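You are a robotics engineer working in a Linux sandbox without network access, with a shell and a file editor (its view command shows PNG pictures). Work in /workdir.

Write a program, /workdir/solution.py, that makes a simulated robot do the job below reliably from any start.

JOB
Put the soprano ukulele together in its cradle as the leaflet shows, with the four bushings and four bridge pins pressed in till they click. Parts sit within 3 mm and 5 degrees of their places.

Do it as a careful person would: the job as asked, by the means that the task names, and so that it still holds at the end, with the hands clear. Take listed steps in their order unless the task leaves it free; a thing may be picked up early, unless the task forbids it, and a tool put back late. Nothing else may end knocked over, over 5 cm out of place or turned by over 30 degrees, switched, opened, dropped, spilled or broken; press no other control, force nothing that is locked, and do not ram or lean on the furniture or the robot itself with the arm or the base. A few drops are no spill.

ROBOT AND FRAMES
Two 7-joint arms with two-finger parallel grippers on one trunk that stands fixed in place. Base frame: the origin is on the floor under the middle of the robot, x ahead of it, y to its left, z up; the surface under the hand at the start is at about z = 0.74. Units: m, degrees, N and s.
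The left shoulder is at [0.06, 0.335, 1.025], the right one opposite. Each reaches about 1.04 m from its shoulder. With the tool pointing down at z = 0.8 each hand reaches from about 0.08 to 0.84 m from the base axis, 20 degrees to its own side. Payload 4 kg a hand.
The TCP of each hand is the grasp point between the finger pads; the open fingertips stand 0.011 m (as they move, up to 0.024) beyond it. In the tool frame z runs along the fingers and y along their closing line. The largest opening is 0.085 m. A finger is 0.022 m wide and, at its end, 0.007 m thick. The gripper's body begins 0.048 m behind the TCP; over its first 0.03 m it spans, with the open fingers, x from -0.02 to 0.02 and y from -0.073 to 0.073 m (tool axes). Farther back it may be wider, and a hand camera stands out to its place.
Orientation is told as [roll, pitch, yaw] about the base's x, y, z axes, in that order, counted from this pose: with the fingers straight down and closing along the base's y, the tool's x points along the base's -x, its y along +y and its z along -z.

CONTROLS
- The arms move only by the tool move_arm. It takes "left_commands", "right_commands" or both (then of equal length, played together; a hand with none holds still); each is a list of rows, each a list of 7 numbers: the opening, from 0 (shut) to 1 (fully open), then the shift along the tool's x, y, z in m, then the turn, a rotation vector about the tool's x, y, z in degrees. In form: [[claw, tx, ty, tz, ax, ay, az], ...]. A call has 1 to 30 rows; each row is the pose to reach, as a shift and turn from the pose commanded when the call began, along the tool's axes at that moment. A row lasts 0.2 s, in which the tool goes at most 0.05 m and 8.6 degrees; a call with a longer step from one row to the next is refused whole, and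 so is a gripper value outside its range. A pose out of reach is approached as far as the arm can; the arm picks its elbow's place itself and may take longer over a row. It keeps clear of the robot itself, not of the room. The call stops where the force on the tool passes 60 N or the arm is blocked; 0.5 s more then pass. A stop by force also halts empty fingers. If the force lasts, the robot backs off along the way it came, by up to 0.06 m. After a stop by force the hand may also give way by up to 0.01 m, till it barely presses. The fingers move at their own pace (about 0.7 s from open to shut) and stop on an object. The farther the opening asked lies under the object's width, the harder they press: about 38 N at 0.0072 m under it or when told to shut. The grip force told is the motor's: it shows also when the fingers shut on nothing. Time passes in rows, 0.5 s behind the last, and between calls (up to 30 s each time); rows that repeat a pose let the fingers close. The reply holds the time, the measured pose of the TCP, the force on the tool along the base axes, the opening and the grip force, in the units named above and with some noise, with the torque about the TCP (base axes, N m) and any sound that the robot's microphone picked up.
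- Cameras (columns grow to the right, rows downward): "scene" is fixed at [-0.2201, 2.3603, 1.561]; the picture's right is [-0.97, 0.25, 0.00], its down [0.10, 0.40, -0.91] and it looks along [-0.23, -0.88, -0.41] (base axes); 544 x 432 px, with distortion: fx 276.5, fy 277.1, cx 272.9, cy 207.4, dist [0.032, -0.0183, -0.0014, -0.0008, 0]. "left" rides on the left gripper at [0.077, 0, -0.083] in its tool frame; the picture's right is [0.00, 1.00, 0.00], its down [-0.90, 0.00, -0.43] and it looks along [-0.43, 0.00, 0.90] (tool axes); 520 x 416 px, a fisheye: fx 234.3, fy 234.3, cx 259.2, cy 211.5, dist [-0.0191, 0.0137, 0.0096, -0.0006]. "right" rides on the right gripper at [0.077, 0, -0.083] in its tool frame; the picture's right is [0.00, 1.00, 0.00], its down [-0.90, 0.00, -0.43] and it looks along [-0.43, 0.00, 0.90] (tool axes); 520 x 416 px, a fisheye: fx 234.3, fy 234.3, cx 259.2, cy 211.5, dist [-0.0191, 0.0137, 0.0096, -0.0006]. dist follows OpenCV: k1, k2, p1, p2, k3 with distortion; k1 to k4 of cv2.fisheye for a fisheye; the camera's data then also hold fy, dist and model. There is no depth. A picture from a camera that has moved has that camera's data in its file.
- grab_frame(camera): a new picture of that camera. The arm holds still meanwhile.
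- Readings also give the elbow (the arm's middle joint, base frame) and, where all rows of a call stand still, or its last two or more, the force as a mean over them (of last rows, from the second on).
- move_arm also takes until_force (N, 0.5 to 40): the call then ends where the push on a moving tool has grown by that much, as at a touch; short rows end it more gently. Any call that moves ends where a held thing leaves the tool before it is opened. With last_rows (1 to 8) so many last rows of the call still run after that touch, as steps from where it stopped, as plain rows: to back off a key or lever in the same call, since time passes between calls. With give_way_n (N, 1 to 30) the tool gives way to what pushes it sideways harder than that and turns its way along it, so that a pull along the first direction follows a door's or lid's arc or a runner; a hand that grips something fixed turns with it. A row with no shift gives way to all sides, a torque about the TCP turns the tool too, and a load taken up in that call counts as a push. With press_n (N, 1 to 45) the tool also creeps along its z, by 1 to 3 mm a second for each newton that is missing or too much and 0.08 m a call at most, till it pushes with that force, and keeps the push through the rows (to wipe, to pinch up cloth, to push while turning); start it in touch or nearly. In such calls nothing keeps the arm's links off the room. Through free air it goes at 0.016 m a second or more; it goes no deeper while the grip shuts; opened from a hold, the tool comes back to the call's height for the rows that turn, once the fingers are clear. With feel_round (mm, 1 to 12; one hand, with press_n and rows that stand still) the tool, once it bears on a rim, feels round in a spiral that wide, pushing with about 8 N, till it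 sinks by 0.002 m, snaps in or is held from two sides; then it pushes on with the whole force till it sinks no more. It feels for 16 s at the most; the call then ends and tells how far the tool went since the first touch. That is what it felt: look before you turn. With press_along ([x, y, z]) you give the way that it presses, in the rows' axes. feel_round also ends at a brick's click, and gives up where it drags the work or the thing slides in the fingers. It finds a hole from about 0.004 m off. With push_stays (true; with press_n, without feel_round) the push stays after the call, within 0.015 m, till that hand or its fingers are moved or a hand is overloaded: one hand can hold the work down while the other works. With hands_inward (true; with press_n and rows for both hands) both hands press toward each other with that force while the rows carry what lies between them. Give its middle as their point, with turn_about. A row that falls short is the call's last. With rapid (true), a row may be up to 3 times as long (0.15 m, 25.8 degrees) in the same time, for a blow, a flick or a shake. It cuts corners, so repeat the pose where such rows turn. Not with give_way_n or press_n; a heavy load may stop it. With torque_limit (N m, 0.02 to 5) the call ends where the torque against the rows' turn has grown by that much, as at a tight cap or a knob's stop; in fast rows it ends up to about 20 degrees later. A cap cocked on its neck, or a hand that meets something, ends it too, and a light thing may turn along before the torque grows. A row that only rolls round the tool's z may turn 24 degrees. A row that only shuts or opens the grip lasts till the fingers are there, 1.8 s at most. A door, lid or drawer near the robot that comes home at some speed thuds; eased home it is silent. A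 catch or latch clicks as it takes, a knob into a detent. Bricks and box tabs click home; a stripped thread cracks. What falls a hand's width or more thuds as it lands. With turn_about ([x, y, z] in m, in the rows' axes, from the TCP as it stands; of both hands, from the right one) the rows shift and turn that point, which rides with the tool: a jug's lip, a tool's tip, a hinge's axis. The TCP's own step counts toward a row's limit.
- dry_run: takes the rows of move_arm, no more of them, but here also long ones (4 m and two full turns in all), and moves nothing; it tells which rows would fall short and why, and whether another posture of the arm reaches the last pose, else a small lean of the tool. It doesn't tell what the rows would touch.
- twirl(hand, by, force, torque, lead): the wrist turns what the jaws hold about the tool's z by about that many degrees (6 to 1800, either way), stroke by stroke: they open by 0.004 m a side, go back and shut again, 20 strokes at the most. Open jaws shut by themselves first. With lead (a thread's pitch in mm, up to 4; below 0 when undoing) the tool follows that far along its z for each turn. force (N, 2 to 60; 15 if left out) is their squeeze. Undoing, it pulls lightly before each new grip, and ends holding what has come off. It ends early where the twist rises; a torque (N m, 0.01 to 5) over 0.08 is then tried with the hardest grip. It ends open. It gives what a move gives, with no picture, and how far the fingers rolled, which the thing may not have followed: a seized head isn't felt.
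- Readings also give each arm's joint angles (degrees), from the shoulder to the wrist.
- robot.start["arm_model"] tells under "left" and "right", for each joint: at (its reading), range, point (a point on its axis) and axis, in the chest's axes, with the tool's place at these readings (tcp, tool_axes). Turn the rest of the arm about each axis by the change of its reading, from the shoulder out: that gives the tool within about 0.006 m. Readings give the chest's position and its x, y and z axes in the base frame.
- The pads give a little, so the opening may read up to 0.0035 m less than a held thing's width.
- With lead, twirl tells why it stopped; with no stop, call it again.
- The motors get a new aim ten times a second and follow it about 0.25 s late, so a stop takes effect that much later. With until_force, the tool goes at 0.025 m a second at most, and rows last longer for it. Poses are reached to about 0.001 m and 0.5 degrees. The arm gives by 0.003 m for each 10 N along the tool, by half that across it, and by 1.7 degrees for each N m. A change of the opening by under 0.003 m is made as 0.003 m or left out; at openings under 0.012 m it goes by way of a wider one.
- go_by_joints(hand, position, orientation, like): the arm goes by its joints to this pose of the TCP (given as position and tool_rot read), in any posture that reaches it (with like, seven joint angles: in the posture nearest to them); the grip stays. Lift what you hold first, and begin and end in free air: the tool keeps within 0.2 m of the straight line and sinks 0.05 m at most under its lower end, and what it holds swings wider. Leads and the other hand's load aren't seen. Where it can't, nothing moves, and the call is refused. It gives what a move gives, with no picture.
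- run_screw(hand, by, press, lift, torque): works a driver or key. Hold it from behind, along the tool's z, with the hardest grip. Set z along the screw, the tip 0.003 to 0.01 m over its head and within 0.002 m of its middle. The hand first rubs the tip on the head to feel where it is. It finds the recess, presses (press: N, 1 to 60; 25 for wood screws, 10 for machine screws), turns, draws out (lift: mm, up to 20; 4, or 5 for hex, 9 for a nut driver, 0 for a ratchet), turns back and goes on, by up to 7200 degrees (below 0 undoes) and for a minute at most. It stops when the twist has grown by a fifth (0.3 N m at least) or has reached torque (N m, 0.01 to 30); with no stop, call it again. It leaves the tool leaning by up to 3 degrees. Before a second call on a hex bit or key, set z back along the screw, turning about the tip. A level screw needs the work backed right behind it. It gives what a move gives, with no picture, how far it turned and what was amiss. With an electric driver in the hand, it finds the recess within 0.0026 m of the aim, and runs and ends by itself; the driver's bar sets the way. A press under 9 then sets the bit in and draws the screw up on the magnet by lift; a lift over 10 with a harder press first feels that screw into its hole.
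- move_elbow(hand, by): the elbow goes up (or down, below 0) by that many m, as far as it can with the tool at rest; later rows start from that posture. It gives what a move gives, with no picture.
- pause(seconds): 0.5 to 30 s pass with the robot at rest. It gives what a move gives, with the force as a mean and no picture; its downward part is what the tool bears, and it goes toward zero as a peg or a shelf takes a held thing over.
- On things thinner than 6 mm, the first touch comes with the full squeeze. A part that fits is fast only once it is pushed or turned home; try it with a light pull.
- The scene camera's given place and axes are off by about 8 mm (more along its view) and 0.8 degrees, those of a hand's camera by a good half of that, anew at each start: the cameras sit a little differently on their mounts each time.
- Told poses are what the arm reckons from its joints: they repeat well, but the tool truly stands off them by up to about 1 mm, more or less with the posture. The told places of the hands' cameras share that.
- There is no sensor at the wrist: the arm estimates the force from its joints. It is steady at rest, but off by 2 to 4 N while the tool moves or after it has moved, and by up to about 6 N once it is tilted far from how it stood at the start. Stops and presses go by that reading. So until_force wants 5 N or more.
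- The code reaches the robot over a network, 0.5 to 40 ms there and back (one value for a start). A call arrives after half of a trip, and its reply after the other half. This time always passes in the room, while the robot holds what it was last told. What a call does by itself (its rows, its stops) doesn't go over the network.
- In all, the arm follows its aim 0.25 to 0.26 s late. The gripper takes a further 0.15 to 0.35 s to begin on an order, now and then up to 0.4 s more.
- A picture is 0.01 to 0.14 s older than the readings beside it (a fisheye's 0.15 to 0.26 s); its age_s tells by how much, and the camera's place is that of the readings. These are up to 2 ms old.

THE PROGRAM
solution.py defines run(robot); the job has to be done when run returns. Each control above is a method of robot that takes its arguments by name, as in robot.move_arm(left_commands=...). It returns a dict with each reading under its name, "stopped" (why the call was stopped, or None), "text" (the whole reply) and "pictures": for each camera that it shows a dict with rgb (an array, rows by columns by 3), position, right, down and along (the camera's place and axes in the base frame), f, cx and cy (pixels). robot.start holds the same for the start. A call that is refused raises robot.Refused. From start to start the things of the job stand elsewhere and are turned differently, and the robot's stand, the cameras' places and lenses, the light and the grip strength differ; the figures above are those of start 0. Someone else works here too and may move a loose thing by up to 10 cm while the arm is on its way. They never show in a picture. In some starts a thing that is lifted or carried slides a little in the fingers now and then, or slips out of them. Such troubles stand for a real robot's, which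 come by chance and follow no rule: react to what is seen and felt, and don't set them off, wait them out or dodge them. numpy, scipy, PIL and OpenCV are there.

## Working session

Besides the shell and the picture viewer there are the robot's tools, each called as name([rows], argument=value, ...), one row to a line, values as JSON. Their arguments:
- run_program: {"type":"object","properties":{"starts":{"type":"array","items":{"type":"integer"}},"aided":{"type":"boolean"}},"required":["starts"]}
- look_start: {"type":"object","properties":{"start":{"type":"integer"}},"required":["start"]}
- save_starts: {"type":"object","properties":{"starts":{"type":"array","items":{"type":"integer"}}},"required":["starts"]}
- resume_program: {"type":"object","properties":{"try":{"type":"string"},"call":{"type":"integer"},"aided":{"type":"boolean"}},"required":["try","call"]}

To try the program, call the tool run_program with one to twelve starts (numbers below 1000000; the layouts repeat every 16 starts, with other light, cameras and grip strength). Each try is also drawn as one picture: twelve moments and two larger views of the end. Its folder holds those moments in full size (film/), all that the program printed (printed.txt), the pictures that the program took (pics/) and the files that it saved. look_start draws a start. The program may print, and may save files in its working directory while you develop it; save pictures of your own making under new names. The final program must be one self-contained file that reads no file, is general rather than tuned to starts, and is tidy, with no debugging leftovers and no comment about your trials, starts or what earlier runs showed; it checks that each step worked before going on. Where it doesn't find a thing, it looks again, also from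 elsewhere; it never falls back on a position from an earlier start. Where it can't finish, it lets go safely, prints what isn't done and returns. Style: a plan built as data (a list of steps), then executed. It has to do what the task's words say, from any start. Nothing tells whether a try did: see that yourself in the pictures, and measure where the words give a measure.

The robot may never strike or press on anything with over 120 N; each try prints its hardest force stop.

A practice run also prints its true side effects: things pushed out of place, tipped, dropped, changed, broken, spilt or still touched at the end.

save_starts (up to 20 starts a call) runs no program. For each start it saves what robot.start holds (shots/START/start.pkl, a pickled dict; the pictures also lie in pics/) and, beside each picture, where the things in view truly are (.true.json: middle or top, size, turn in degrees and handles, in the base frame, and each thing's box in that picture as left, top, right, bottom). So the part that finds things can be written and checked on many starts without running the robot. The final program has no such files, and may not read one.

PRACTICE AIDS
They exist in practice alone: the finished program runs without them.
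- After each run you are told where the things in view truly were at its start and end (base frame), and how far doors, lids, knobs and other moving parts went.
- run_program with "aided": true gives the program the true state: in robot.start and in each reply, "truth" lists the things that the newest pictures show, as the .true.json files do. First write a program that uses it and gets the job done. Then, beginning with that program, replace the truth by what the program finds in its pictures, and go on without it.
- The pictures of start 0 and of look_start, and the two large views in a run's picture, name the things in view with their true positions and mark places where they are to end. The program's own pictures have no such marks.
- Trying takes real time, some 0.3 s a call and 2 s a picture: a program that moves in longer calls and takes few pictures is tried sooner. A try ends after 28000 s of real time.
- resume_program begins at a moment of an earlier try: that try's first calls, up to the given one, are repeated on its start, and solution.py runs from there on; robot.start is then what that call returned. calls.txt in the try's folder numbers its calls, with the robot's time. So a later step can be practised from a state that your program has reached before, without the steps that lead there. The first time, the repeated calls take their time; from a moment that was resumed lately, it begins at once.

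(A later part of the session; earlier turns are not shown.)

```bash
cd /workdir; cat src/60_work.py
```

```text
# ---------------------------------------------------------------- taking and fitting parts

@dataclass(eq=False)
class Joint:
    """A place that a part goes to."""
    name: str
    kind: Kind
    base: Kind
    landmarks: Shape        # what shows of the base when the part's turn comes
    seat: np.ndarray        # the part's pose in the base's frame
    entry: float            # how high over its seat the part meets its guides
    guided: float           # under this height its guides have surely taken it
    drop: float = np.inf    # so they have if it gets this far under the highest rim that it has rested on
    release: float = -2.0   # how far down the fingers take it
    push_at: float = 0.0    # the y on the part at which it is pressed home
    clicks: bool = False    # whether it has to be pressed in till it clicks
    part: Part = None


# Where each hand turns parts over: x, y, z in the body's frame, and the yaw of the tool.
STAGES = {"left": (0, 138, 0, 90), "right": (0, -198.5, 5, 180)}

PITCHES = (0, 30, -25, 48, 65)      # of the tool, for getting at a part beside something

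# part: its pose, spun to suit the grip; proper: whether it can be fitted or turned over with that grip;
# way: how it is dragged, if the fingers are only set on it
Grip = namedtuple("Grip", "tool width opening part proper way", defaults=(False, None))


def upright_grip(kind, place):
    x, y, z, yaw = kind.grip
    return above(place @ turn(X, -kind.tip), x, y, z + fingertip(kind.width), yaw)


def reachable_grip(hand, kind, place):
    """The tool's pose for taking a part, leaned as far as needed; its higher pad still reaches the usual depth."""
    upright = upright_grip(kind, place)
    tool = hand.leaning(upright, Z * fingertip(kind.width))
    pitch, roll = abs((inv(upright) @ tool)[2, :2])
    return pose((kind.width / 2 * roll - 11 * pitch) * upright[:3, 2]) @ tool


def proper_grips(hand, part):
    """The grips with which a part can be fitted or turned over, the handiest first."""
    kind = part.kind
    spins = [0] if kind.tip else range(0, 360, kind.period or 30)
    level = part.pose if kind.period or kind.tip else part.pose @ turn(Z, -heading(part.pose[:, 0]))
    places = sorted((level @ turn(Z, spin) for spin in spins), key=lambda T: -upright_grip(kind, T)[0, 0])
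    return [Grip(reachable_grip(hand, kind, place @ slide @ slide), kind.width, kind.width + play, place, True)
            for place in places for slide in (kind.slides if kind.long else [shift()]) for play in (12, 6)]


def pitched(frame, point, pitch, opening):
    """The tool pitched over, with its fingertips at a point of a level frame: if steeply, with their lowest edge."""
    edge = 9 * np.sign(pitch) if abs(pitch) > 20 else 0
    return above(frame, *point) @ turn(Y, pitch) @ shift(edge, 0, -fingertip(opening))


def round_about(part, step):
    """Level frames at a part's middle, one for every so many degrees: (degrees off its axes, frame, its bulk there)."""
    for yaw in range(0, 360, step):
        frame = pose(part.middle) @ turn(Z, heading(part.pose[:, 0]) + yaw)
        yield min(yaw % 90, -yaw % 90), frame, apply(inv(frame) @ part.pose, part.kind.shape.bulk)


def rough_grips(part):
    """Grips that only serve to get a part away from something, the firmest first."""
    grips = []
    for pitch, (skew, frame, bulk) in product(PITCHES, round_about(part, 90 if part.kind.period else 15)):
        end = max(bulk[:, 0].max() + (-4 if pitch else 6), 1)
        for x in np.linspace(-end, end, 3 + 2 * int(end / 10) + 4 * (pitch == 0)):
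            near = bulk[abs(bulk[:, 0] - x) < 11]
            if len(near) and np.ptp(near[:, 1]) < (14 if part.kind is PINS else 75):
                low, high = near.min(0), near.max(0)
                width, depth = high[1] - low[1], max(low[2] + (1.5 if pitch else 0.5), high[2] - 12)
                tool = pitched(frame, (x, (low[1] + high[1]) / 2, depth), pitch, width)
                looseness = abs(pitch) / 40 + skew / 45 + 1.6 * (x / end) ** 2
                grips.append((looseness, Grip(tool, width, width + 6, part.pose)))
    return [grip for _, grip in sorted(grips, key=lambda item: item[0])]


def drags(part, relief):
    """Ways to draw a part out of a corner with the shut fingertips set on it, those toward the most room first."""
    bulk, shares = apply(part.pose, part.kind.shape.bulk), np.linspace(0, 1, 6)[:, None]
    surroundings = Plot(pose(part.middle), (-40, 40), (-40, 40), 4).points
    ways = [way for way in (25 * frame[:3, 0] for _, frame, _ in round_about(part, 15))
            if (relief.gap(bulk + (shares * way)[:, None]) > min(relief.gap(bulk), 0) - 1.5).all()]
    for way in sorted(ways, key=lambda way: relief.under(surroundings + way).mean())[:6]:
        for pitch, (_, frame, points) in product((0, 12, -12, *PITCHES[1:]), round_about(part, 30)):
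            steep, top = abs(pitch) > 20, points[points[:, 2] > points[:, 2].max() - 1.5]
            ends = (top[:, 0].min(), top[:, 0].max()) + np.array([-1, 1]) * (-3 if steep else 5)
            for x in (np.mean(ends), *ends):
                near = top[abs(top[:, 0] - x) < (4 if steep else 11)]
                if len(near):
                    tool = pitched(frame, (x, near[:, 1].mean(), near[:, 2].max() + 1.5 * steep), pitch, 0)
                    if all(relief.leaves_room(pose(step) @ tool, 0) for step in shares * way):
                        yield Grip(tool, 0, 0, part.pose, way=way)


def squared(kind, held):
    """A part's pose in the tool's frame once the pads have centred it and squared it up; a broad one keeps its list."""
    tip = shift(z=fingertip(kind.width))
    upright = upright_grip(kind, np.eye(4)) @ tip
    kept = (1, 0, 1, kind.width > 20, 1, 0)
    return tip @ inv(upright @ nudge(as_six(inv(upright) @ inv(held) @ tip) * kept))


def slid(hand):
    """How much deeper than usual a held pin sits between the fingers."""
    return hand.held[0, 3] - PINS.grip[1] if hand.load.kind is PINS else 0


def levelled(part):
    """A part's pose were it turned about its middle to lie flat."""
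    kind, flat = part.kind, turn(Z, heading(part.pose[:, 0]))
    lyings = [flat @ turn(X, tip) for tip in kind.lyings]
    lying = min(lyings, key=lambda T: gap_between(T, part.pose)[1])
    return pose(part.middle) @ lying @ pose(-kind.shape.middle)


def place_anew(part, views):
    """Finds a part in some close pictures; unless they clearly say otherwise, it is taken to lie flat."""
    kind, flat = part.kind, levelled(part)
    spread = [3, 3, kind.height_doubt if len(views) > 1 else 0.4, 0.3, 0.3, 5]
    seen = best_fit(views, kind.shape, flat, kind.slides, spread)
    if part.sureness < 1 and kind.period and (len(views) > 1 or kind.long):
        free = best_fit(views, kind.shape, part.pose, kind.slides[:3], [3, 3, 2, 5, 5, 5])
        note("free", kind.name, free, flat)
        if free.score > seen.score + 0.07:
            seen = free
    note("examine", kind.name, seen, part.pose)
    if seen.scores[0] < 0.8 * kind.least or seen.scores[-1] < 0.5 * kind.least:
        raise Doubtful("it is not where it was seen")
    part.pose = seen.pose


def recognise(part, views):
    """Decides from some close pictures which way up and which way round a part lies."""
    def merit(seen, form):
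        if form.telltale:
            return seen.score + fit(views, form.telltale, seen.pose, [0] * 6, (2,)).score - 0.3
        return seen.score + form.odds

    fits = [(fit(views, form.shape, part.pose @ turn(Z, spin), [1, 1, 0.4, 0.3, 0.3, 3], (3, 2, 2)), form)
            for form in part.kind.forms for spin in ((0, 180) if form.period == 360 else (0,))
            if abs(form.shape.middle[2] - part.kind.shape.middle[2]) < 0.1]
    note("recognise", [(part.kind.forms.index(form), round(seen.score, 2), round(merit(seen, form), 2)) for seen, form in fits])
    seen, part.kind = max(fits, key=lambda item: merit(*item) + 0.05 * (gap_between(item[0].pose, part.pose)[1] < 90))
    part.pose = seen.pose


def misfit(part, seat):
    """How far a part is from a pose: across and up in millimetres, and in degrees."""
    off = inv(seat) @ part.pose
    way = apply(off, part.kind.shape.middle) - part.kind.shape.middle
    period = part.kind.period
    spin = (roll_of(off) + period / 2) % period - period / 2 if period else 0
    return norm(way[:2]), way[2], np.hypot(angle_between(off[:3, 2], Z), spin)


class Work(Bench):
    """The assembly, one part at a time."""

    def __init__(self, robot):
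        super().__init__(robot)
        self.body = None
        self.done = []                  # the joints that have their parts
        self.failed = []                # poses of the tool at which a grip came to nothing

    def base_of(self, joint):
        if self.body is None:
            self.body = Part(BODIES, self.board, fitted=True)
        return next(part for part in [self.body] + self.parts if part.kind is joint.base)

    def seat_of(self, joint):
        return self.base_of(joint).pose @ joint.seat

    def choose_grip(self, hand, part):
        """The handiest grip that has room and has not failed; if it can be helped, one that keeps the part in sight."""
        relief = self.relief(without=part)

        def failures(grip):
            return sum(np.less(gap_between(grip.tool, tool), (6, 25)).all() for tool in self.failed)

        def options():
            for grips in (proper_grips(hand, part) if hand.side == part.kind.side else [], rough_grips(part)):
                roomy = [grip for grip in grips if relief.leaves_room(grip.tool, grip.opening)]
                yield from sorted(roomy, key=lambda g: not relief.in_sight((g.tool @ hand.mount)[:3, 3], part.middle))
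            yield from drags(part, relief)

        for allowed in range(3):
            for grip in options():
                if failures(grip) == allowed and (grip.proper or hand.arm.reaches(grip.tool)):
                    return grip
        raise Doubtful("there is no room for the fingers beside it")

    def awkwardness(self, hand, part):
        """0 if a hand can take a part to fit it, 1 if only to lay it aside, 2 if it can only drag it, else 3."""
        try:
            grip = self.choose_grip(hand, part)
        except Trouble:
            return 3
        return 0 if grip.proper else 1 if grip.way is None else 2

    def choose(self, joint):
        """The part to go for next, and the hand for that: the one that fits it, unless the other gets at it better."""
        hand = self.hands[joint.kind.side]
        ranks = {part: self.awkwardness(hand, part) for part in self.loose(joint.kind)}
        part = min(ranks, key=lambda part: (part is not joint.part, part.sureness < 0.25, ranks[part]))
        for other in self.hands.values():
            if other is not hand and ranks[part] > 1 and self.awkwardness(other, part) < ranks[part]:
                return part, self.take_hand(other.side)
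        return part, self.take_hand(hand.side)

    def examine(self, hand, part):
        """Looks at a loose part from straight above and from just short of taking it; returns the grip for it."""
        kind, views = part.kind, []
        for back, up in [(60, 35)] if kind is PINS else [(60, 35), (0, 16)]:
            grip = self.choose_grip(hand, part)
            spot = hand.in_reach(shift(z=up) @ grip.tool @ shift(x=-back), 719)
            while not self.relief().leaves_room(shift(z=-6) @ spot, grip.opening):
                spot = hand.in_reach(shift(z=4) @ spot, 719)
            with self.trying(grip):
                if back:
                    hand.travel(spot, self.height(CLEAR), grip.opening)
                else:
                    self.go(hand, spot, grip.opening)
            views += witnesses([hand.look()], part.middle, self.relief(without=part))
            if views:
                if kind is PINS:
                    self.notice_pins(views[0], part.middle)
                place_anew(part, views)
        if part.sureness < 1 and views and len(kind.forms) > 1:
            recognise(part, views)
        return self.choose_grip(hand, part)

    @contextmanager
    def trying(self, grip):
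        """Remembers a grip if what is done for it goes wrong."""
        try:
            yield
        except Trouble:
            self.failed.append(grip.tool)
            raise

    def feel_floor(self, hand, grip):
        """Lowers the open fingers onto what a thin part lies on; returns the grip for that height."""
        growth = fingertip(grip.width) - fingertip(grip.opening)
        rise = shift(z=hand.feel(shift(z=-2 - growth) @ grip.tool) - 1.3)
        if rise[2, 3] > 3.5:
            raise Lost("something is in the way of the fingers")
        note("floor", rise[2, 3], hand.force)
        hand.move(rise @ grip.tool)
        return grip._replace(tool=rise @ grip.tool, part=rise @ grip.part)

    def take(self, hand, part, grip):
        """Grips a part and lifts it off."""
        kind = part.kind
        with self.trying(grip):
            self.go(hand, hand.in_reach(shift(z=14) @ grip.tool, 719), grip.opening)
            if grip.way is not None:
                self.drag(hand, grip)
            if kind.thin:
                grip = self.feel_floor(hand, grip)
            elif hand.lower(grip.tool, 8, pace=4) > 2:
                raise Lost("something is in the way of the fingers")
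            hand.fingers(0)
            note("grip", hand.gap, hand.tool[2, 3] - grip.tool[2, 3], grip.proper, as_six(inv(self.board) @ grip.tool @ DOWN))
            hand.least_gap = 0.45 * kind.width if grip.proper else 1.3
            if hand.gap < hand.least_gap:
                raise Lost("the fingers closed on nothing")
            if grip.proper and abs(hand.gap - kind.width) > 0.3 + kind.width / 4:
                raise Doubtful("what the fingers closed on is not as wide as it")
        part.pose, held = grip.part, inv(hand.tool) @ grip.part
        hand.load, hand.held = part, squared(kind, held) if grip.proper else held
        hand.rise(12, pace=4, until_force=12)
        if hand.reply["stopped"]:
            hand.move(grip.tool)
            hand.fingers(grip.opening)
            raise Lost("it does not come away")

    def drag(self, hand, grip):
        """Sets the shut fingertips on a part and draws it along."""
        high = hand.feel(shift(z=-4) @ grip.tool)
        hand.move(shift(z=-1.5) @ hand.tool, gain=0)
        note("drag", high - 4, hand.force, grip.way, as_six(inv(self.board) @ grip.tool @ DOWN))
        hand.move(pose(grip.way) @ hand.aim, pace=4, until_force=15, gain=0)
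        note("dragged", hand.force, as_six(inv(self.board) @ hand.tool @ DOWN))
        raise Lost("it had to be drawn out of a corner")

    def glide(self, hand, target):
        """Goes to over a pose of the tool, keeping low over all that is on the way."""
        relief, points = self.relief(without=hand.load), hand_underside(max(hand.gap, hand.opening))
        if hand.load:
            points = np.vstack([points, apply(hand.held, hand.load.kind.shape.bulk)])
< truncated lines 298-331 >
...wer(shift(z=-3) @ target, 6, pace=2)
        part.pose = hand.tool @ hand.held
        hand.fingers(hand.gap + 10)
        hand.rise(25)

    def turn_over(self, hand):
        """Sets the held part down on top of the instrument, a quarter turn nearer to upright."""
        part, stage = hand.load, apply(self.board, STAGES[hand.side][:3])
        tool = above(self.board, 0, 0, 0, STAGES[hand.side][3]) @ turn(Y, 82)
        corners = apply(tool @ hand.held, part.kind.shape.corners)
        tool = pose(stage - np.r_[corners.mean(0)[:2], corners[:, 2].min()]) @ tool
        self.go(hand, self.upright(shift(z=10) @ tool))
        hand.move(shift(z=10) @ tool)
        high = hand.lower(shift(z=-5) @ tool, 6)
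        note("set down", high - 5, hand.force, hand.elbow, hand.joints)
        part.kind = part.kind.righted
        part.pose = pose(stage) @ turn(Z, heading((tool @ hand.held)[:, 0])) @ part.kind.lying(0)
        hand.fingers(hand.gap + 8)
        hand.rise(30)
        hand.move(self.upright(hand.tool))

    def measure_hold(self, hand, taken, views):
        """Finds in some pictures how a part sits in the fingers."""
        kind = hand.load.kind
        pivot = shift(z=fingertip(kind.width))
        starts = kind.slides[:3] if kind.long else [shift(x) for x in (0, 3, -3, 6, -6)]
        spread = [1, 0.3, 0.4, 1, 2, 1] if kind.period == 360 else [1, 0, 0.3, 0, 0.5, 0]
        if kind is PINS:
            pivot, starts, spread = pose(taken[:3, 3]), [turn(X, tip) for tip in (5, 0, 10)], [1.5, 0.2, 0.15, 0, 4, 1]
        seen = best_fit([view.riding() for view in views], kind.in_hand or kind.shape, taken, starts, spread,
                        (4, 3, 2, 2), pivot)
        note("hold", kind.name, seen._replace(pose=hand.tool @ seen.pose), hand.tool @ taken, hand.tool @ pivot)
        hand.held = seen.pose if seen.score > 0.25 else taken

    def bare(self, part, views):
        """Some pictures, less the parts that have been fitted on top of one."""
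        later = [other for other in self.parts if other.fitted and other.pose[2, 3] > part.pose[2, 3] + 2]
        return [view.behind([s for other in later for s in other.kind.shape.solids_at(other.pose)]) for view in views]

    def measure_base(self, joint, views, covered=False):
        """Finds anew where a joint's base lies, and tells whether it showed; what has been fitted moves with it."""
        base = self.base_of(joint)
        level = self.height(sum(done.seat[2, 3] for done in self.done if done.part is base))
        guess = shift(*base.pose[:2, 3], base.pose[2, 3] if covered else level) @ turn(Z, heading(base.pose[:, 0]))
        seen = fit(self.bare(base, views), joint.landmarks, guess, [1.5, 1.5, 0.1 if covered else 0.7, 0.1, 0.1, 0.5])
        note("base", joint.base.name, seen, guess, self.seat_of(joint))
        if seen.score < 0.3:
            return False
        base.pose = seen.pose
        for done in self.done:
            if done.base is joint.base is not BODIES:
                done.part.pose = self.seat_of(done)
        return True

    def tool_at(self, hand, joint, height):
        """The tool's pose when the held part is at a height over its seat."""
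        return self.seat_of(joint) @ shift(z=height) @ inv(hand.held)

    def line_up(self, hand, joint, taken):
        """Brings the held part just over its place, and measures both until the pictures ask for no more change."""
        kind, views = joint.kind, []
        if kind is PINS:
            lookouts = [self.tool_at(hand, joint, joint.entry + 10) @ shift(0, y, z) for y, z in ((30, -82), (-30, -76))]
        else:
            lookouts = [self.tool_at(hand, joint, joint.entry + 22) @ (shift(y=45) if kind.long else shift(x=-60))]
        if hand.tool[2, 2] < -0.7:
            self.go(hand, self.upright(lookouts[0]) if kind is PINS else lookouts[0])
        for lookout in lookouts:
            if max(gap_between(hand.aim, lookout)) > 3:
                hand.move(lookout, settle=3)
            views.append(hand.look())
        self.measure_hold(hand, taken, views)
        if kind is PINS and (not -3 < slid(hand) < 1.6 or self.tool_at(hand, joint, 0)[2, 2] > 0.1):
            raise Trouble("it has slid in the fingers")
        hand.move(self.tool_at(hand, joint, joint.entry + 16))
        for _ in range(3):
            hand.poise(self.tool_at(hand, joint, joint.entry + (9 if kind is PINS else 6)), pace=4, until_force=8)
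            entry, latest = self.tool_at(hand, joint, joint.entry), hand.look()
            if kind is not PINS:        # a pin's point does not show against the bridge
                self.measure_hold(hand, taken, [latest])
            if not self.measure_base(joint, [view.behind(kind.shape.solids_at(view.tool @ hand.held))
                                             for view in views + [latest]]):
                raise Trouble(f"the {joint.base.name} is not where it was")
            if max(gap_between(entry, self.tool_at(hand, joint, joint.entry))) < 2.5:
                return

    def insert(self, hand, joint):
        """Lines the held part up with its place, tries lightly here and there till it goes in, and lets it go."""
        taken, hand.clicked = hand.held, False
        for offsets in joint.kind.tries:
            self.line_up(hand, joint, taken)
            release, rim = joint.release + slid(hand), 0
            for x, y, spin in offsets:
                seated = self.seat_of(joint) @ shift(x, y) @ turn(Z, spin) @ inv(hand.held)
                hand.poise(shift(z=joint.entry + 2) @ seated, pace=4)
                note("poised", as_six(inv(shift(z=joint.entry + 2) @ seated) @ hand.tool), hand.elbow)
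                high = hand.lower(shift(z=release) @ seated, 6) + release
                note("lowered", x, y, spin, high, hand.force, as_six(inv(seated) @ hand.tool))
                if joint.clicks and release + 1.2 < high < joint.entry - 2:
                    high = hand.lower(at_height(hand.tool, seated[2, 3] + release), 9) + release
                    note("again", high, hand.force, as_six(inv(seated) @ hand.tool))
                rim = max(rim, min(high, joint.entry + 1))
                if high < max(joint.guided, rim - joint.drop):
                    if joint.kind is PINS:      # the fingers have to open above its neighbour
                        hand.move(at_height(hand.tool, seated[2, 3] + release + 3.3), pace=4)
                        note("raised", hand.tool[2, 3] - seated[2, 3])
                    joint.part, hand.load.pose = hand.load, hand.tool @ hand.held
                    hand.fingers(joint.kind.width + 7)
                    hand.rise(22)
                    return
                hand.move(at_height(hand.aim, seated[2, 3] + joint.entry + 3), pace=4, settle=0, until_force=8)
        raise Trouble("it does not go in")

    def upright(self, tool):
        """A pose that is pitched over, pitched back till the tool points down, a little higher."""
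        return shift(z=25) @ pose(tool[:3, 3]) @ turn(Z, heading(tool[:3, 1]) - 90) @ DOWN

    def over_seat(self, joint, z):
        """The tool pointing down at a height over the spot at which a part is pressed."""
        frame = self.base_of(joint).pose @ pose(joint.seat[:3, 3])
        return above(frame, 0, joint.push_at, z, joint.kind.grip[3])

    def touch(self, hand, joint):
        """Sets the fingertips on a part, close astride a tuner's post; returns their pose were it home."""
        opening = 6 if joint.kind is BUSHINGS else 0
        home = self.over_seat(joint, (3.7 if joint.kind is PINS else 0) + fingertip(opening))
        home = hand.leaning(home, Z * fingertip(opening), 712)
        hand.travel(shift(z=20) @ home, hand.tool[2, 3], 2 * opening)
        if opening:
            hand.lower(shift(z=3.5) @ home, 6, pace=4)
            hand.fingers(opening)
            note("astride", hand.tool[2, 3] - home[2, 3], hand.gap, hand.force, hand.reply[hand.side + "_grip_force"])
        hand.lower(shift(z=-4.5) @ home, 6, pace=2)
        note("touch", hand.tool[2, 3] - home[2, 3], hand.gap, hand.force)
        if hand.tool[2, 3] < home[2, 3] - 2.3:
            raise Lost("it is not in its place")
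        return home

    def press(self, hand, home, forces):
        """Presses on what the fingers touch, ever harder until it clicks; tells whether it did."""
        for force in forces:
            high = hand.lower(shift(z=-20) @ home, force, pace=1) - 20
            note("pushed", force, high, hand.gap, hand.force, hand.reply[hand.side + "_grip_force"], hand.clicked)
            hand.move(hand.tool)
            if hand.clicked:
                break
        if hand.opening:
            hand.fingers(20)
        hand.rise(22)
        return hand.clicked

    def look_at_place(self, hand, joint):
        """Two pictures of a part's place, from which its base is measured anew."""
        views = []
        for back in (0, 60):
            spot = hand.in_reach(self.over_seat(joint, 45) @ shift(x=-back), 712)
            hand.travel(spot, spot[2, 3], 70)
            views.append(hand.look())
        self.measure_base(joint, [view.behind(joint.kind.shape.solids_at(joint.part.pose)) for view in views],
                          joint.kind is not PINS)
        return views

    def inspect(self, joint, views):
        """Finds a part at its place in some pictures; returns its misfit."""
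        kind, seat, views = joint.kind, self.seat_of(joint), self.bare(joint.part, views)
        seen = fit(views, kind.shape, seat, [1.5, 1.5, 3, 2, 2, 2])
        note("inspect", kind.name, seen, seat)
        if any(fit([view], kind.shape, seen.pose, [0.5, 0.5, 0, 0, 0, 0], NEAR).score < 0.5 * kind.least for view in views):
            raise Lost("it does not show in its place")
        joint.part.pose = seen.pose
        return misfit(joint.part, seat)

    def settle_in(self, hand, joint):
        """Checks a part that was let go in its place, and presses it down if it stands proud."""
        for force in (14, 25, None):
            across, up, angle = self.inspect(joint, self.look_at_place(hand, joint))
            note("misfit", across, up, angle)
            if across < 2 and abs(up) < (1.5 if force == 14 else 2.7) and angle < 3:
                return
            if force is None or across > 3.5 or angle > 15:
                raise Trouble("it does not sit in its place")
            self.press(hand, self.touch(hand, joint), [force])

    def click_in(self, hand, joint):
        """Presses a part that was let go in its place until it clicks."""
        if joint.kind is PINS:
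            hand.move(self.upright(hand.tool))
        for _ in range(3):
            self.look_at_place(hand, joint)
            if self.press(hand, self.touch(hand, joint), (26, 33, 40)):
                return
        raise Stuck("it does not click")

    def fetch(self, hand, part):
        """Takes a part, and tells whether it can be fitted; if not, it is moved to a free place or turned over."""
        grip = self.examine(hand, part)
        self.take(hand, part, grip)
        if not grip.proper:
            self.lay_aside(hand)
        elif part.kind.righted:
            self.turn_over(hand)
        return hand.load is part

    def let_go(self, hand):
        """Leaves a hand empty, pointing down and clear of the work."""
        if not hand.load:
            hand.fingers(hand.gap + 6)
        hand.rise(25)
        if hand.tool[2, 2] > -0.7:
            hand.move(self.upright(hand.tool))
        if hand.load:
            self.lay_aside(hand)

    def recover(self, hand, part, trouble):
        """Empties the hand after a mishap with a part, and looks for the part if it is gone."""
        if isinstance(trouble, Stuck):
            raise trouble
        print(f"The {part.kind.name}: {trouble}.")
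        note("TROUBLE", as_six(inv(self.board) @ hand.tool))
        point = hand.tool[:3, 3]
        try:
            self.let_go(hand)
        except Lost as slip:
            return self.recover(hand, part, slip)
        if isinstance(trouble, Doubtful):
            self.doubts.append(part)
            point = part.middle
        if isinstance(trouble, Lost):
            self.parts.remove(part)
            self.search_near(part.kind, point)

    def assemble(self, joint):
        """Fits a part, starting anew whenever something goes wrong."""
        for _ in range(16):
            self.locate(joint.kind)
            part, hand = self.choose(joint)
            try:
                if self.fetch(hand, part):
                    self.insert(hand, joint)
                    (self.click_in if joint.clicks else self.settle_in)(hand, joint)
                    part.pose, part.fitted = self.seat_of(joint), True
                    self.done.append(joint)
                    return
            except Trouble as trouble:
                self.recover(hand, part, trouble)
        raise Trouble("it went wrong every time")

    def make_way(self, joint):
        """Moves the pins that could not be got at once the part of a joint is in its place."""
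        fitted = Part(joint.kind, self.seat_of(joint))
        for _ in range(6):
            pins = [pin for pin in self.loose(PINS) if (abs(apply(inv(fitted.pose), pin.middle)[:2] + (0, 145)) < (60, 155)).all()]
            if not pins:
                return
            hand = self.take_hand(PINS.side)
            try:
                self.take(hand, pins[0], self.examine(hand, pins[0]))
                self.lay_aside(hand, [fitted])
            except Trouble as trouble:
                self.recover(hand, pins[0], trouble)

    def sits(self, joint, views):
        """Whether some pictures show a part within the bounds of its place."""
        try:
            across, up, angle = self.inspect(joint, views)
        except Lost:
            return False
        note("misfit", across, up, angle)
        return np.hypot(across, up) < 3 and angle < 5

    def check(self, *joints):
        """Looks whether some parts that lie close together still sit in their places, and mends what it can."""
        hand = self.take_hand(joints[0].kind.side)
        hand.rise(30)
        views = self.look_at_place(hand, joints[0])
        for joint in [joint for joint in joints if not self.sits(joint, views)]:
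            try:
                self.settle_in(hand, joint)
            except Trouble as trouble:
                if joint.kind not in (NUTS, SADDLES):
                    raise Stuck(f"{joint.name} has left its place") from None
                self.done.remove(joint)
                joint.part.fitted = False
                self.recover(hand, joint.part, trouble)
                self.assemble(joint)

    def stand_clear(self):
        """Empties both hands and takes them away from the work."""
        for hand in self.hands.values() if self.board is not None else ():
            self.let_go(hand)
            self.park(hand)
```

```bash
cd /workdir; sed -n 292,336p src/60_work.py; cat src/90_run.py; cat src/50_bench.py
```

```text
    def glide(self, hand, target):
        """Goes to over a pose of the tool, keeping low over all that is on the way."""
        relief, points = self.relief(without=hand.load), hand_underside(max(hand.gap, hand.opening))
        if hand.load:
            points = np.vstack([points, apply(hand.held, hand.load.kind.shape.bulk)])
        path = [hand.aim] + hand.way_to(target, pace=25)
        needs = [max(T[2, 3], T[2, 3] + 10 - min(relief.gap(apply(V, points)) for V in np.linspace(T, U, 4)))
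                 if relief.covers(T[:3, 3]) else max(T[2, 3], self.height(CLEAR))
                 for T, U in zip(path, path[1:] + path[-1:])]
        rows = np.arange(len(path))
        heights = (needs - 25 * np.maximum(abs(rows - rows[:, None] + 0.5) - 1.5, 0)).max(1)
        path = [hand.in_reach(at_height(T, height), 719) for T, height in zip(path, heights)]
        hand.follow(hand.way_to(path[0]) + path[1:])

    def go(self, hand, target, opening=0):
        """Takes a hand and its load to a pose of the tool; a long part is turned only once it is there."""
        hand.opening = opening
        if hand.load and hand.load.kind.long and gap_between(hand.tool, target)[1] > 30:
            self.glide(hand, pose(target[:3, 3], hand.tool[:3, :3]))
        if norm((target - hand.aim)[:2, 3]) > 3 or gap_between(hand.aim, target)[1] > 3:
            self.glide(hand, target)
        hand.travel(target, hand.aim[2, 3])

    def lay_aside(self, hand, keep_clear=()):
        """Lays the held part on the nearest free stretch of the workboard or the table."""
        part = hand.load
        here = levelled(replace(part, pose=hand.tool @ hand.held)) @ inv(hand.held)
        relief = Relief(self.board, [p for p in self.parts if p is not part] + list(keep_clear))
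        corners = apply(here @ hand.held, part.kind.shape.corners) - here[:3, 3]
        patch = Plot(np.eye(4), *zip(corners.min(0)[:2] - 30, corners.max(0)[:2] + 30), 3).points
        spots = Plot(self.board, (-230, 130), (-420, 400), 10).points.reshape(-1, 3)
        for spot in spots[np.argsort(norm(spots - here[:3, 3]))]:
            floor = relief.under(patch + spot)
            target = at_height(pose(spot, here[:3, :3]), floor.max() - corners[:, 2].min())
            if (np.ptp(floor) < 1 and floor.max() < self.height(BOARD + 1) and relief.leaves_room(shift(z=2) @ target, 85)
                    and max(hand.arm.stretch(target), self.hands[part.kind.side].arm.stretch(target)) < 712):
                break
        self.go(hand, shift(z=10) @ target)
        hand.lower(shift(z=-3) @ target, 6, pace=2)
        part.pose = hand.tool @ hand.held
        hand.fingers(hand.gap + 10)
        hand.rise(25)

    def turn_over(self, hand):


# ---------------------------------------------------------------- the plan

def make_plan():
    """The steps in the leaflet's order, each as (what it achieves, action, arguments)."""
    joints = [
        Joint("the neck", NECKS, BODIES, BODY, shift(0, -73.2, 0), entry=39, guided=12, push_at=-12),
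        Joint("the fretboard", FRETBOARDS, NECKS, NECK, shift(0, -171.6, 5), entry=5.6, guided=4.5, push_at=112),
        Joint("the nut", NUTS, NECKS, HEAD, shift(0, -175.05, 7.4), entry=8.6, guided=2.3, drop=5.5),
        *[Joint(f"bushing {n}", BUSHINGS, NECKS, HEAD, shift(x, y, 3.5), entry=15, guided=11, release=1.8, clicks=True)
          for n, (x, y) in enumerate(POSTS, 1)],
        Joint("the bridge", BRIDGES, BODIES, BODY, shift(0, 107, 8), entry=6, guided=2.5),
        Joint("the saddle", SADDLES, BRIDGES, BRIDGE, shift(0, -6.95, 4.5), entry=5.5, guided=2.5),
        *[Joint(f"pin {n}", PINS, BRIDGES, BRIDGE, shift(x, 5, 4.9) @ turn(Z, 5), entry=16.3, guided=9.2, release=7,
                clicks=True) for n, x in enumerate(STRINGS[::-1], 1)],
    ]
    return [
        ("find the body", Work.find_body),
        ("tune the left camera", Work.tune_camera, "left"),
        ("look over the left half of the bench", Work.survey, "left"),
        ("tune the right camera", Work.tune_camera, "right"),
        ("look over the right half of the bench", Work.survey, "right"),
        ("find the parts", Work.take_stock),
        ("make way for the neck", Work.make_way, joints[0]),
        *[(f"fit {joint.name}", Work.assemble, joint) for joint in joints],
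        ("check the nut and the fretboard", Work.check, joints[2], joints[1]),
        ("check the bridge and the saddle", Work.check, joints[7], joints[8]),
        ("take the hands away", Work.stand_clear),
    ]


def attempt(work, what, action, *arguments):
    """Carries out a step, once more if there is hope; tells whether it worked."""
    for _ in range(2):
        try:
            action(work, *arguments)
            return True
        except Exception as trouble:
            print(f"Could not {what}: {trouble}.")
            with suppress(Trouble):
                work.stand_clear()
            if isinstance(trouble, Stuck):
                break
    return False


def run(robot):
    work, plan = Work(robot), make_plan()
    for number, step in enumerate(plan):
        if not attempt(work, *step):
            print("Not done:", "; ".join(what for what, *_ in plan[number:]))
            return
    print("The ukulele is put together.")


# ---------------------------------------------------------------- the bench and the cameras

CLEAR = 55.0                    # an empty hand passes over everything with its TCP this high
SPRUCE = np.array([163, 134, 84])


def above(frame, x, y, z, yaw=0.0):
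    """The tool pointing down at a point of a frame; at yaw 0 its camera is on the -x side."""
    return frame @ shift(x, y, z) @ turn(Z, yaw) @ DOWN


def fit_mount(hand, views, mount, body):
    """Refines a camera's mount and the body's pose from guesses: (share of the edges that fit, mount, body)."""
    hand.mount = mount
    fingers = [(view, finger_shape(view.gap), lambda x: inv(hand.mount @ nudge(x)) @ DOWN) for view in views]
    x, _ = refine(fingers, [4, 4, 4, 0, 0, 0], (16, 12, 8, 5, 3))
    hand.mount = hand.mount @ nudge(x)
    body = spot_body(views[0], body[2, 3], body)[1]
    marks = [(view, BODY, lambda x, tool=view.tool: inv(tool @ hand.mount @ nudge(x)) @ body @ nudge(x[6:]))
             for view in views]
    x, counts = refine(marks + fingers, [5, 5, 5, 0.6, 0.6, 0.6, 5, 5, 0, 0, 0, 3], (10, 8, 6, 4, 3, 2, 2))
    seen, fitting = np.sum(counts, 0)
    return fitting / seen, hand.mount @ nudge(x), body @ nudge(x[6:])


class Bench:
    """The two hands and what they know of the work."""

    def __init__(self, robot):
        self.hands = {side: Hand(robot, side) for side in ("left", "right")}
        self.board = None               # the frame of the body as it was found in its cradle
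        self.parts, self.views = [], []
        self.doubts = []                # parts that did not show where they were thought to be

    def height(self, z):
        return self.board[2, 3] + z

    def relief(self, without=None, zone=WORKSPACE):
        return Relief(self.board, [part for part in self.parts if part is not without], zone)

    @property
    def decoys(self):
        """What has been taken for a part more than once, and was none."""
        return [a for a, b in combinations(self.doubts, 2) if a.overlaps(b)]

    def loose(self, kind):
        return [part for part in self.parts if part.kind.name == kind.name and not part.fitted]

    def missing(self, kind):
        return max(kind.count - sum(part.kind.name == kind.name for part in self.parts), 0)

    def park(self, hand):
        side = 1 if hand.side == "left" else -1
        spot = shift(400, side * 480, self.height(200)) @ turn(Z, side * 45) @ DOWN
        if gap_between(hand.tool, spot)[0] > 20:
            hand.travel(spot, self.height(120))

    def take_hand(self, side):
        """One hand, with the other out of its way."""
        for other in self.hands.values():
            if other.side != side:
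                self.park(other)
        return self.hands[side]

    def find_body(self):
        top = 740 - TABLE
        score, body = max((spot_body(hand.first_view, top) for hand in self.hands.values()), key=lambda f: f[0])
        for hand in self.hands.values():
            if score < 0.6:
                hand.move(shift(550, 150 * np.sign(hand.tool[1, 3]), 1080) @ DOWN)
                score, body = spot_body(hand.look(), top)
        if score < 0.6:
            raise Trouble("the body is not in sight")
        self.board = body

    def tune_camera(self, side):
        """Learns how a camera sits on its hand and how it renders colours, from a touch and views of the body."""
        hand = self.take_hand(side)
        sign = 1 if side == "left" else -1
        on_top = hand.in_reach(above(self.board, -30, sign * 40, fingertip(0), sign * 45), 712)
        hand.travel(shift(z=25) @ on_top, self.height(CLEAR), 0)
        top = self.height(hand.feel(shift(z=-15) @ on_top) - 15) - hand.offset[2]
        note("top", top, hand.force)
        readings, views = [], []
        for x, y, z, yaw, lean in ((50, 0, 90, 0, 0), (0, 50, 70, 90, 0), (0, 20, 110, 90, 20), (-40, 0, 70, 180, 0)):
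            spot = above(self.board, x, sign * (y + 40), z, sign * yaw) @ turn(Y, lean)
            hand.travel(hand.in_reach(spot), self.height(CLEAR), 85)
            readings.append(hand.tool)
            views.append(hand.look())
        hand.learn_told_mount(readings, views)
        self.board = at_height(self.board, top + hand.offset[2])

        colours, seen = views[0].colours(Plot(self.board, (-45, 45), (40, 100), 3).points)
        hand.balance = hand.balance * SPRUCE / np.median(colours[seen], 0)
        fits = []
        for start in sorted(product((0, -6, 6), (0, -6, 6), (0, -9, 9)), key=lambda start: norm(np.array(start))):
            fits.append(fit_mount(hand, views, hand.told_mount @ shift(*start), self.board))
            if fits[-1][0] > 0.8:
                break
        share, mount, body = max(fits, key=lambda found: found[0])
        note("tuned", share, len(fits), as_six(inv(hand.told_mount) @ mount))
        if share < 0.6:
            raise Trouble("its views of the body do not agree")
        hand.mount, self.board = mount, body

    def look_from(self, hand, spots):
        """Pictures with the tool over some points of the workboard, each given with a yaw, or as near as it gets."""
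        views = []
        for x, y, z, yaw in spots:
            with suppress(Short):
                hand.travel(hand.in_reach(above(self.board, x, y, z, yaw)), self.height(max(z, CLEAR)), 85)
            views.append(hand.look())
        return views

    def survey(self, side, aside=0, zone=WORKSPACE):
        """Takes pictures of one hand's half of a zone."""
        near, far, end, outward = (110, 330, 520, 40) if side == "left" else (-140, -400, -520, -40)
        spots = [(50, near, 180), (50, far, 180), (-40, far, 0), (-40, near, 0)]
        if zone is TABLETOP:
            spots += [(-220, near, 0), (-220, far, 0), (-120, end, outward), (20, end, outward)]
        self.views += self.look_from(self.take_hand(side), [(x - aside, y + aside, 110, yaw) for x, y, yaw in spots])

    def take_stock(self):
        """Finds the parts in the pictures of the surveys."""
        for kind in KINDS:
            self.parts += in_holders(self.views, kind, self.relief())
        for kind in KINDS:
            if self.missing(kind):
                self.parts += lying_about(self.views, kind, self.missing(kind), self.relief())
        self.views = []

    def search_near(self, kind, point):
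        """Looks for a part round a point, from two sides and, unless it shows plainly, from farther round."""
        x, y, _ = apply(inv(self.board), point)
        hand, views = self.take_hand(kind.side), []
        for spots in ([(-40, -25, 180), (40, 25, 0)], [(0, 130, 0), (0, -130, 0)]):
            views += self.look_from(hand, [(min(x + dx, 80 if yaw else 190), y + dy, 70, yaw) for dx, dy, yaw in spots])
            found = lying_about(views, kind, 1, self.relief(), self.decoys, point, 220)
            if found and found[0].sureness > 0.4:
                break
        self.parts += found

    def notice_pins(self, view, point):
        """Finds anew, in a picture from close by, the pins that lie round a point."""
        near = [pin for pin in self.loose(PINS) if norm(pin.middle - point) < 50]
        relief = Relief(self.board, [part for part in self.parts if part not in near])
        for found in lying_about([view], PINS, 3, relief, centre=point, reach=50):
            known = min(near, key=lambda pin: norm(pin.middle - found.middle), default=None)
            if known and norm(known.middle - found.middle) < 10:
                near.remove(known)
                known.pose, known.sureness = found.pose, found.sureness
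            elif found.sureness > 0.4:
                self.parts.append(found)

    def locate(self, kind):
        """Makes sure that a loose part of a kind is known; one that can roll is looked for all over the table."""
        zone = WORKSPACE if kind.period else TABLETOP
        for aside in (0, 60, -50):
            for side in sorted(self.hands, key=lambda side: side != kind.side):
                if not self.loose(kind):
                    self.survey(side, aside, zone)
                    self.parts += lying_about(self.views, kind, self.missing(kind), self.relief(zone=zone), self.decoys)
                    self.views = []
            if self.loose(kind):
                return
            self.doubts = []
        raise Trouble(f"no {kind.name} is in sight")
```

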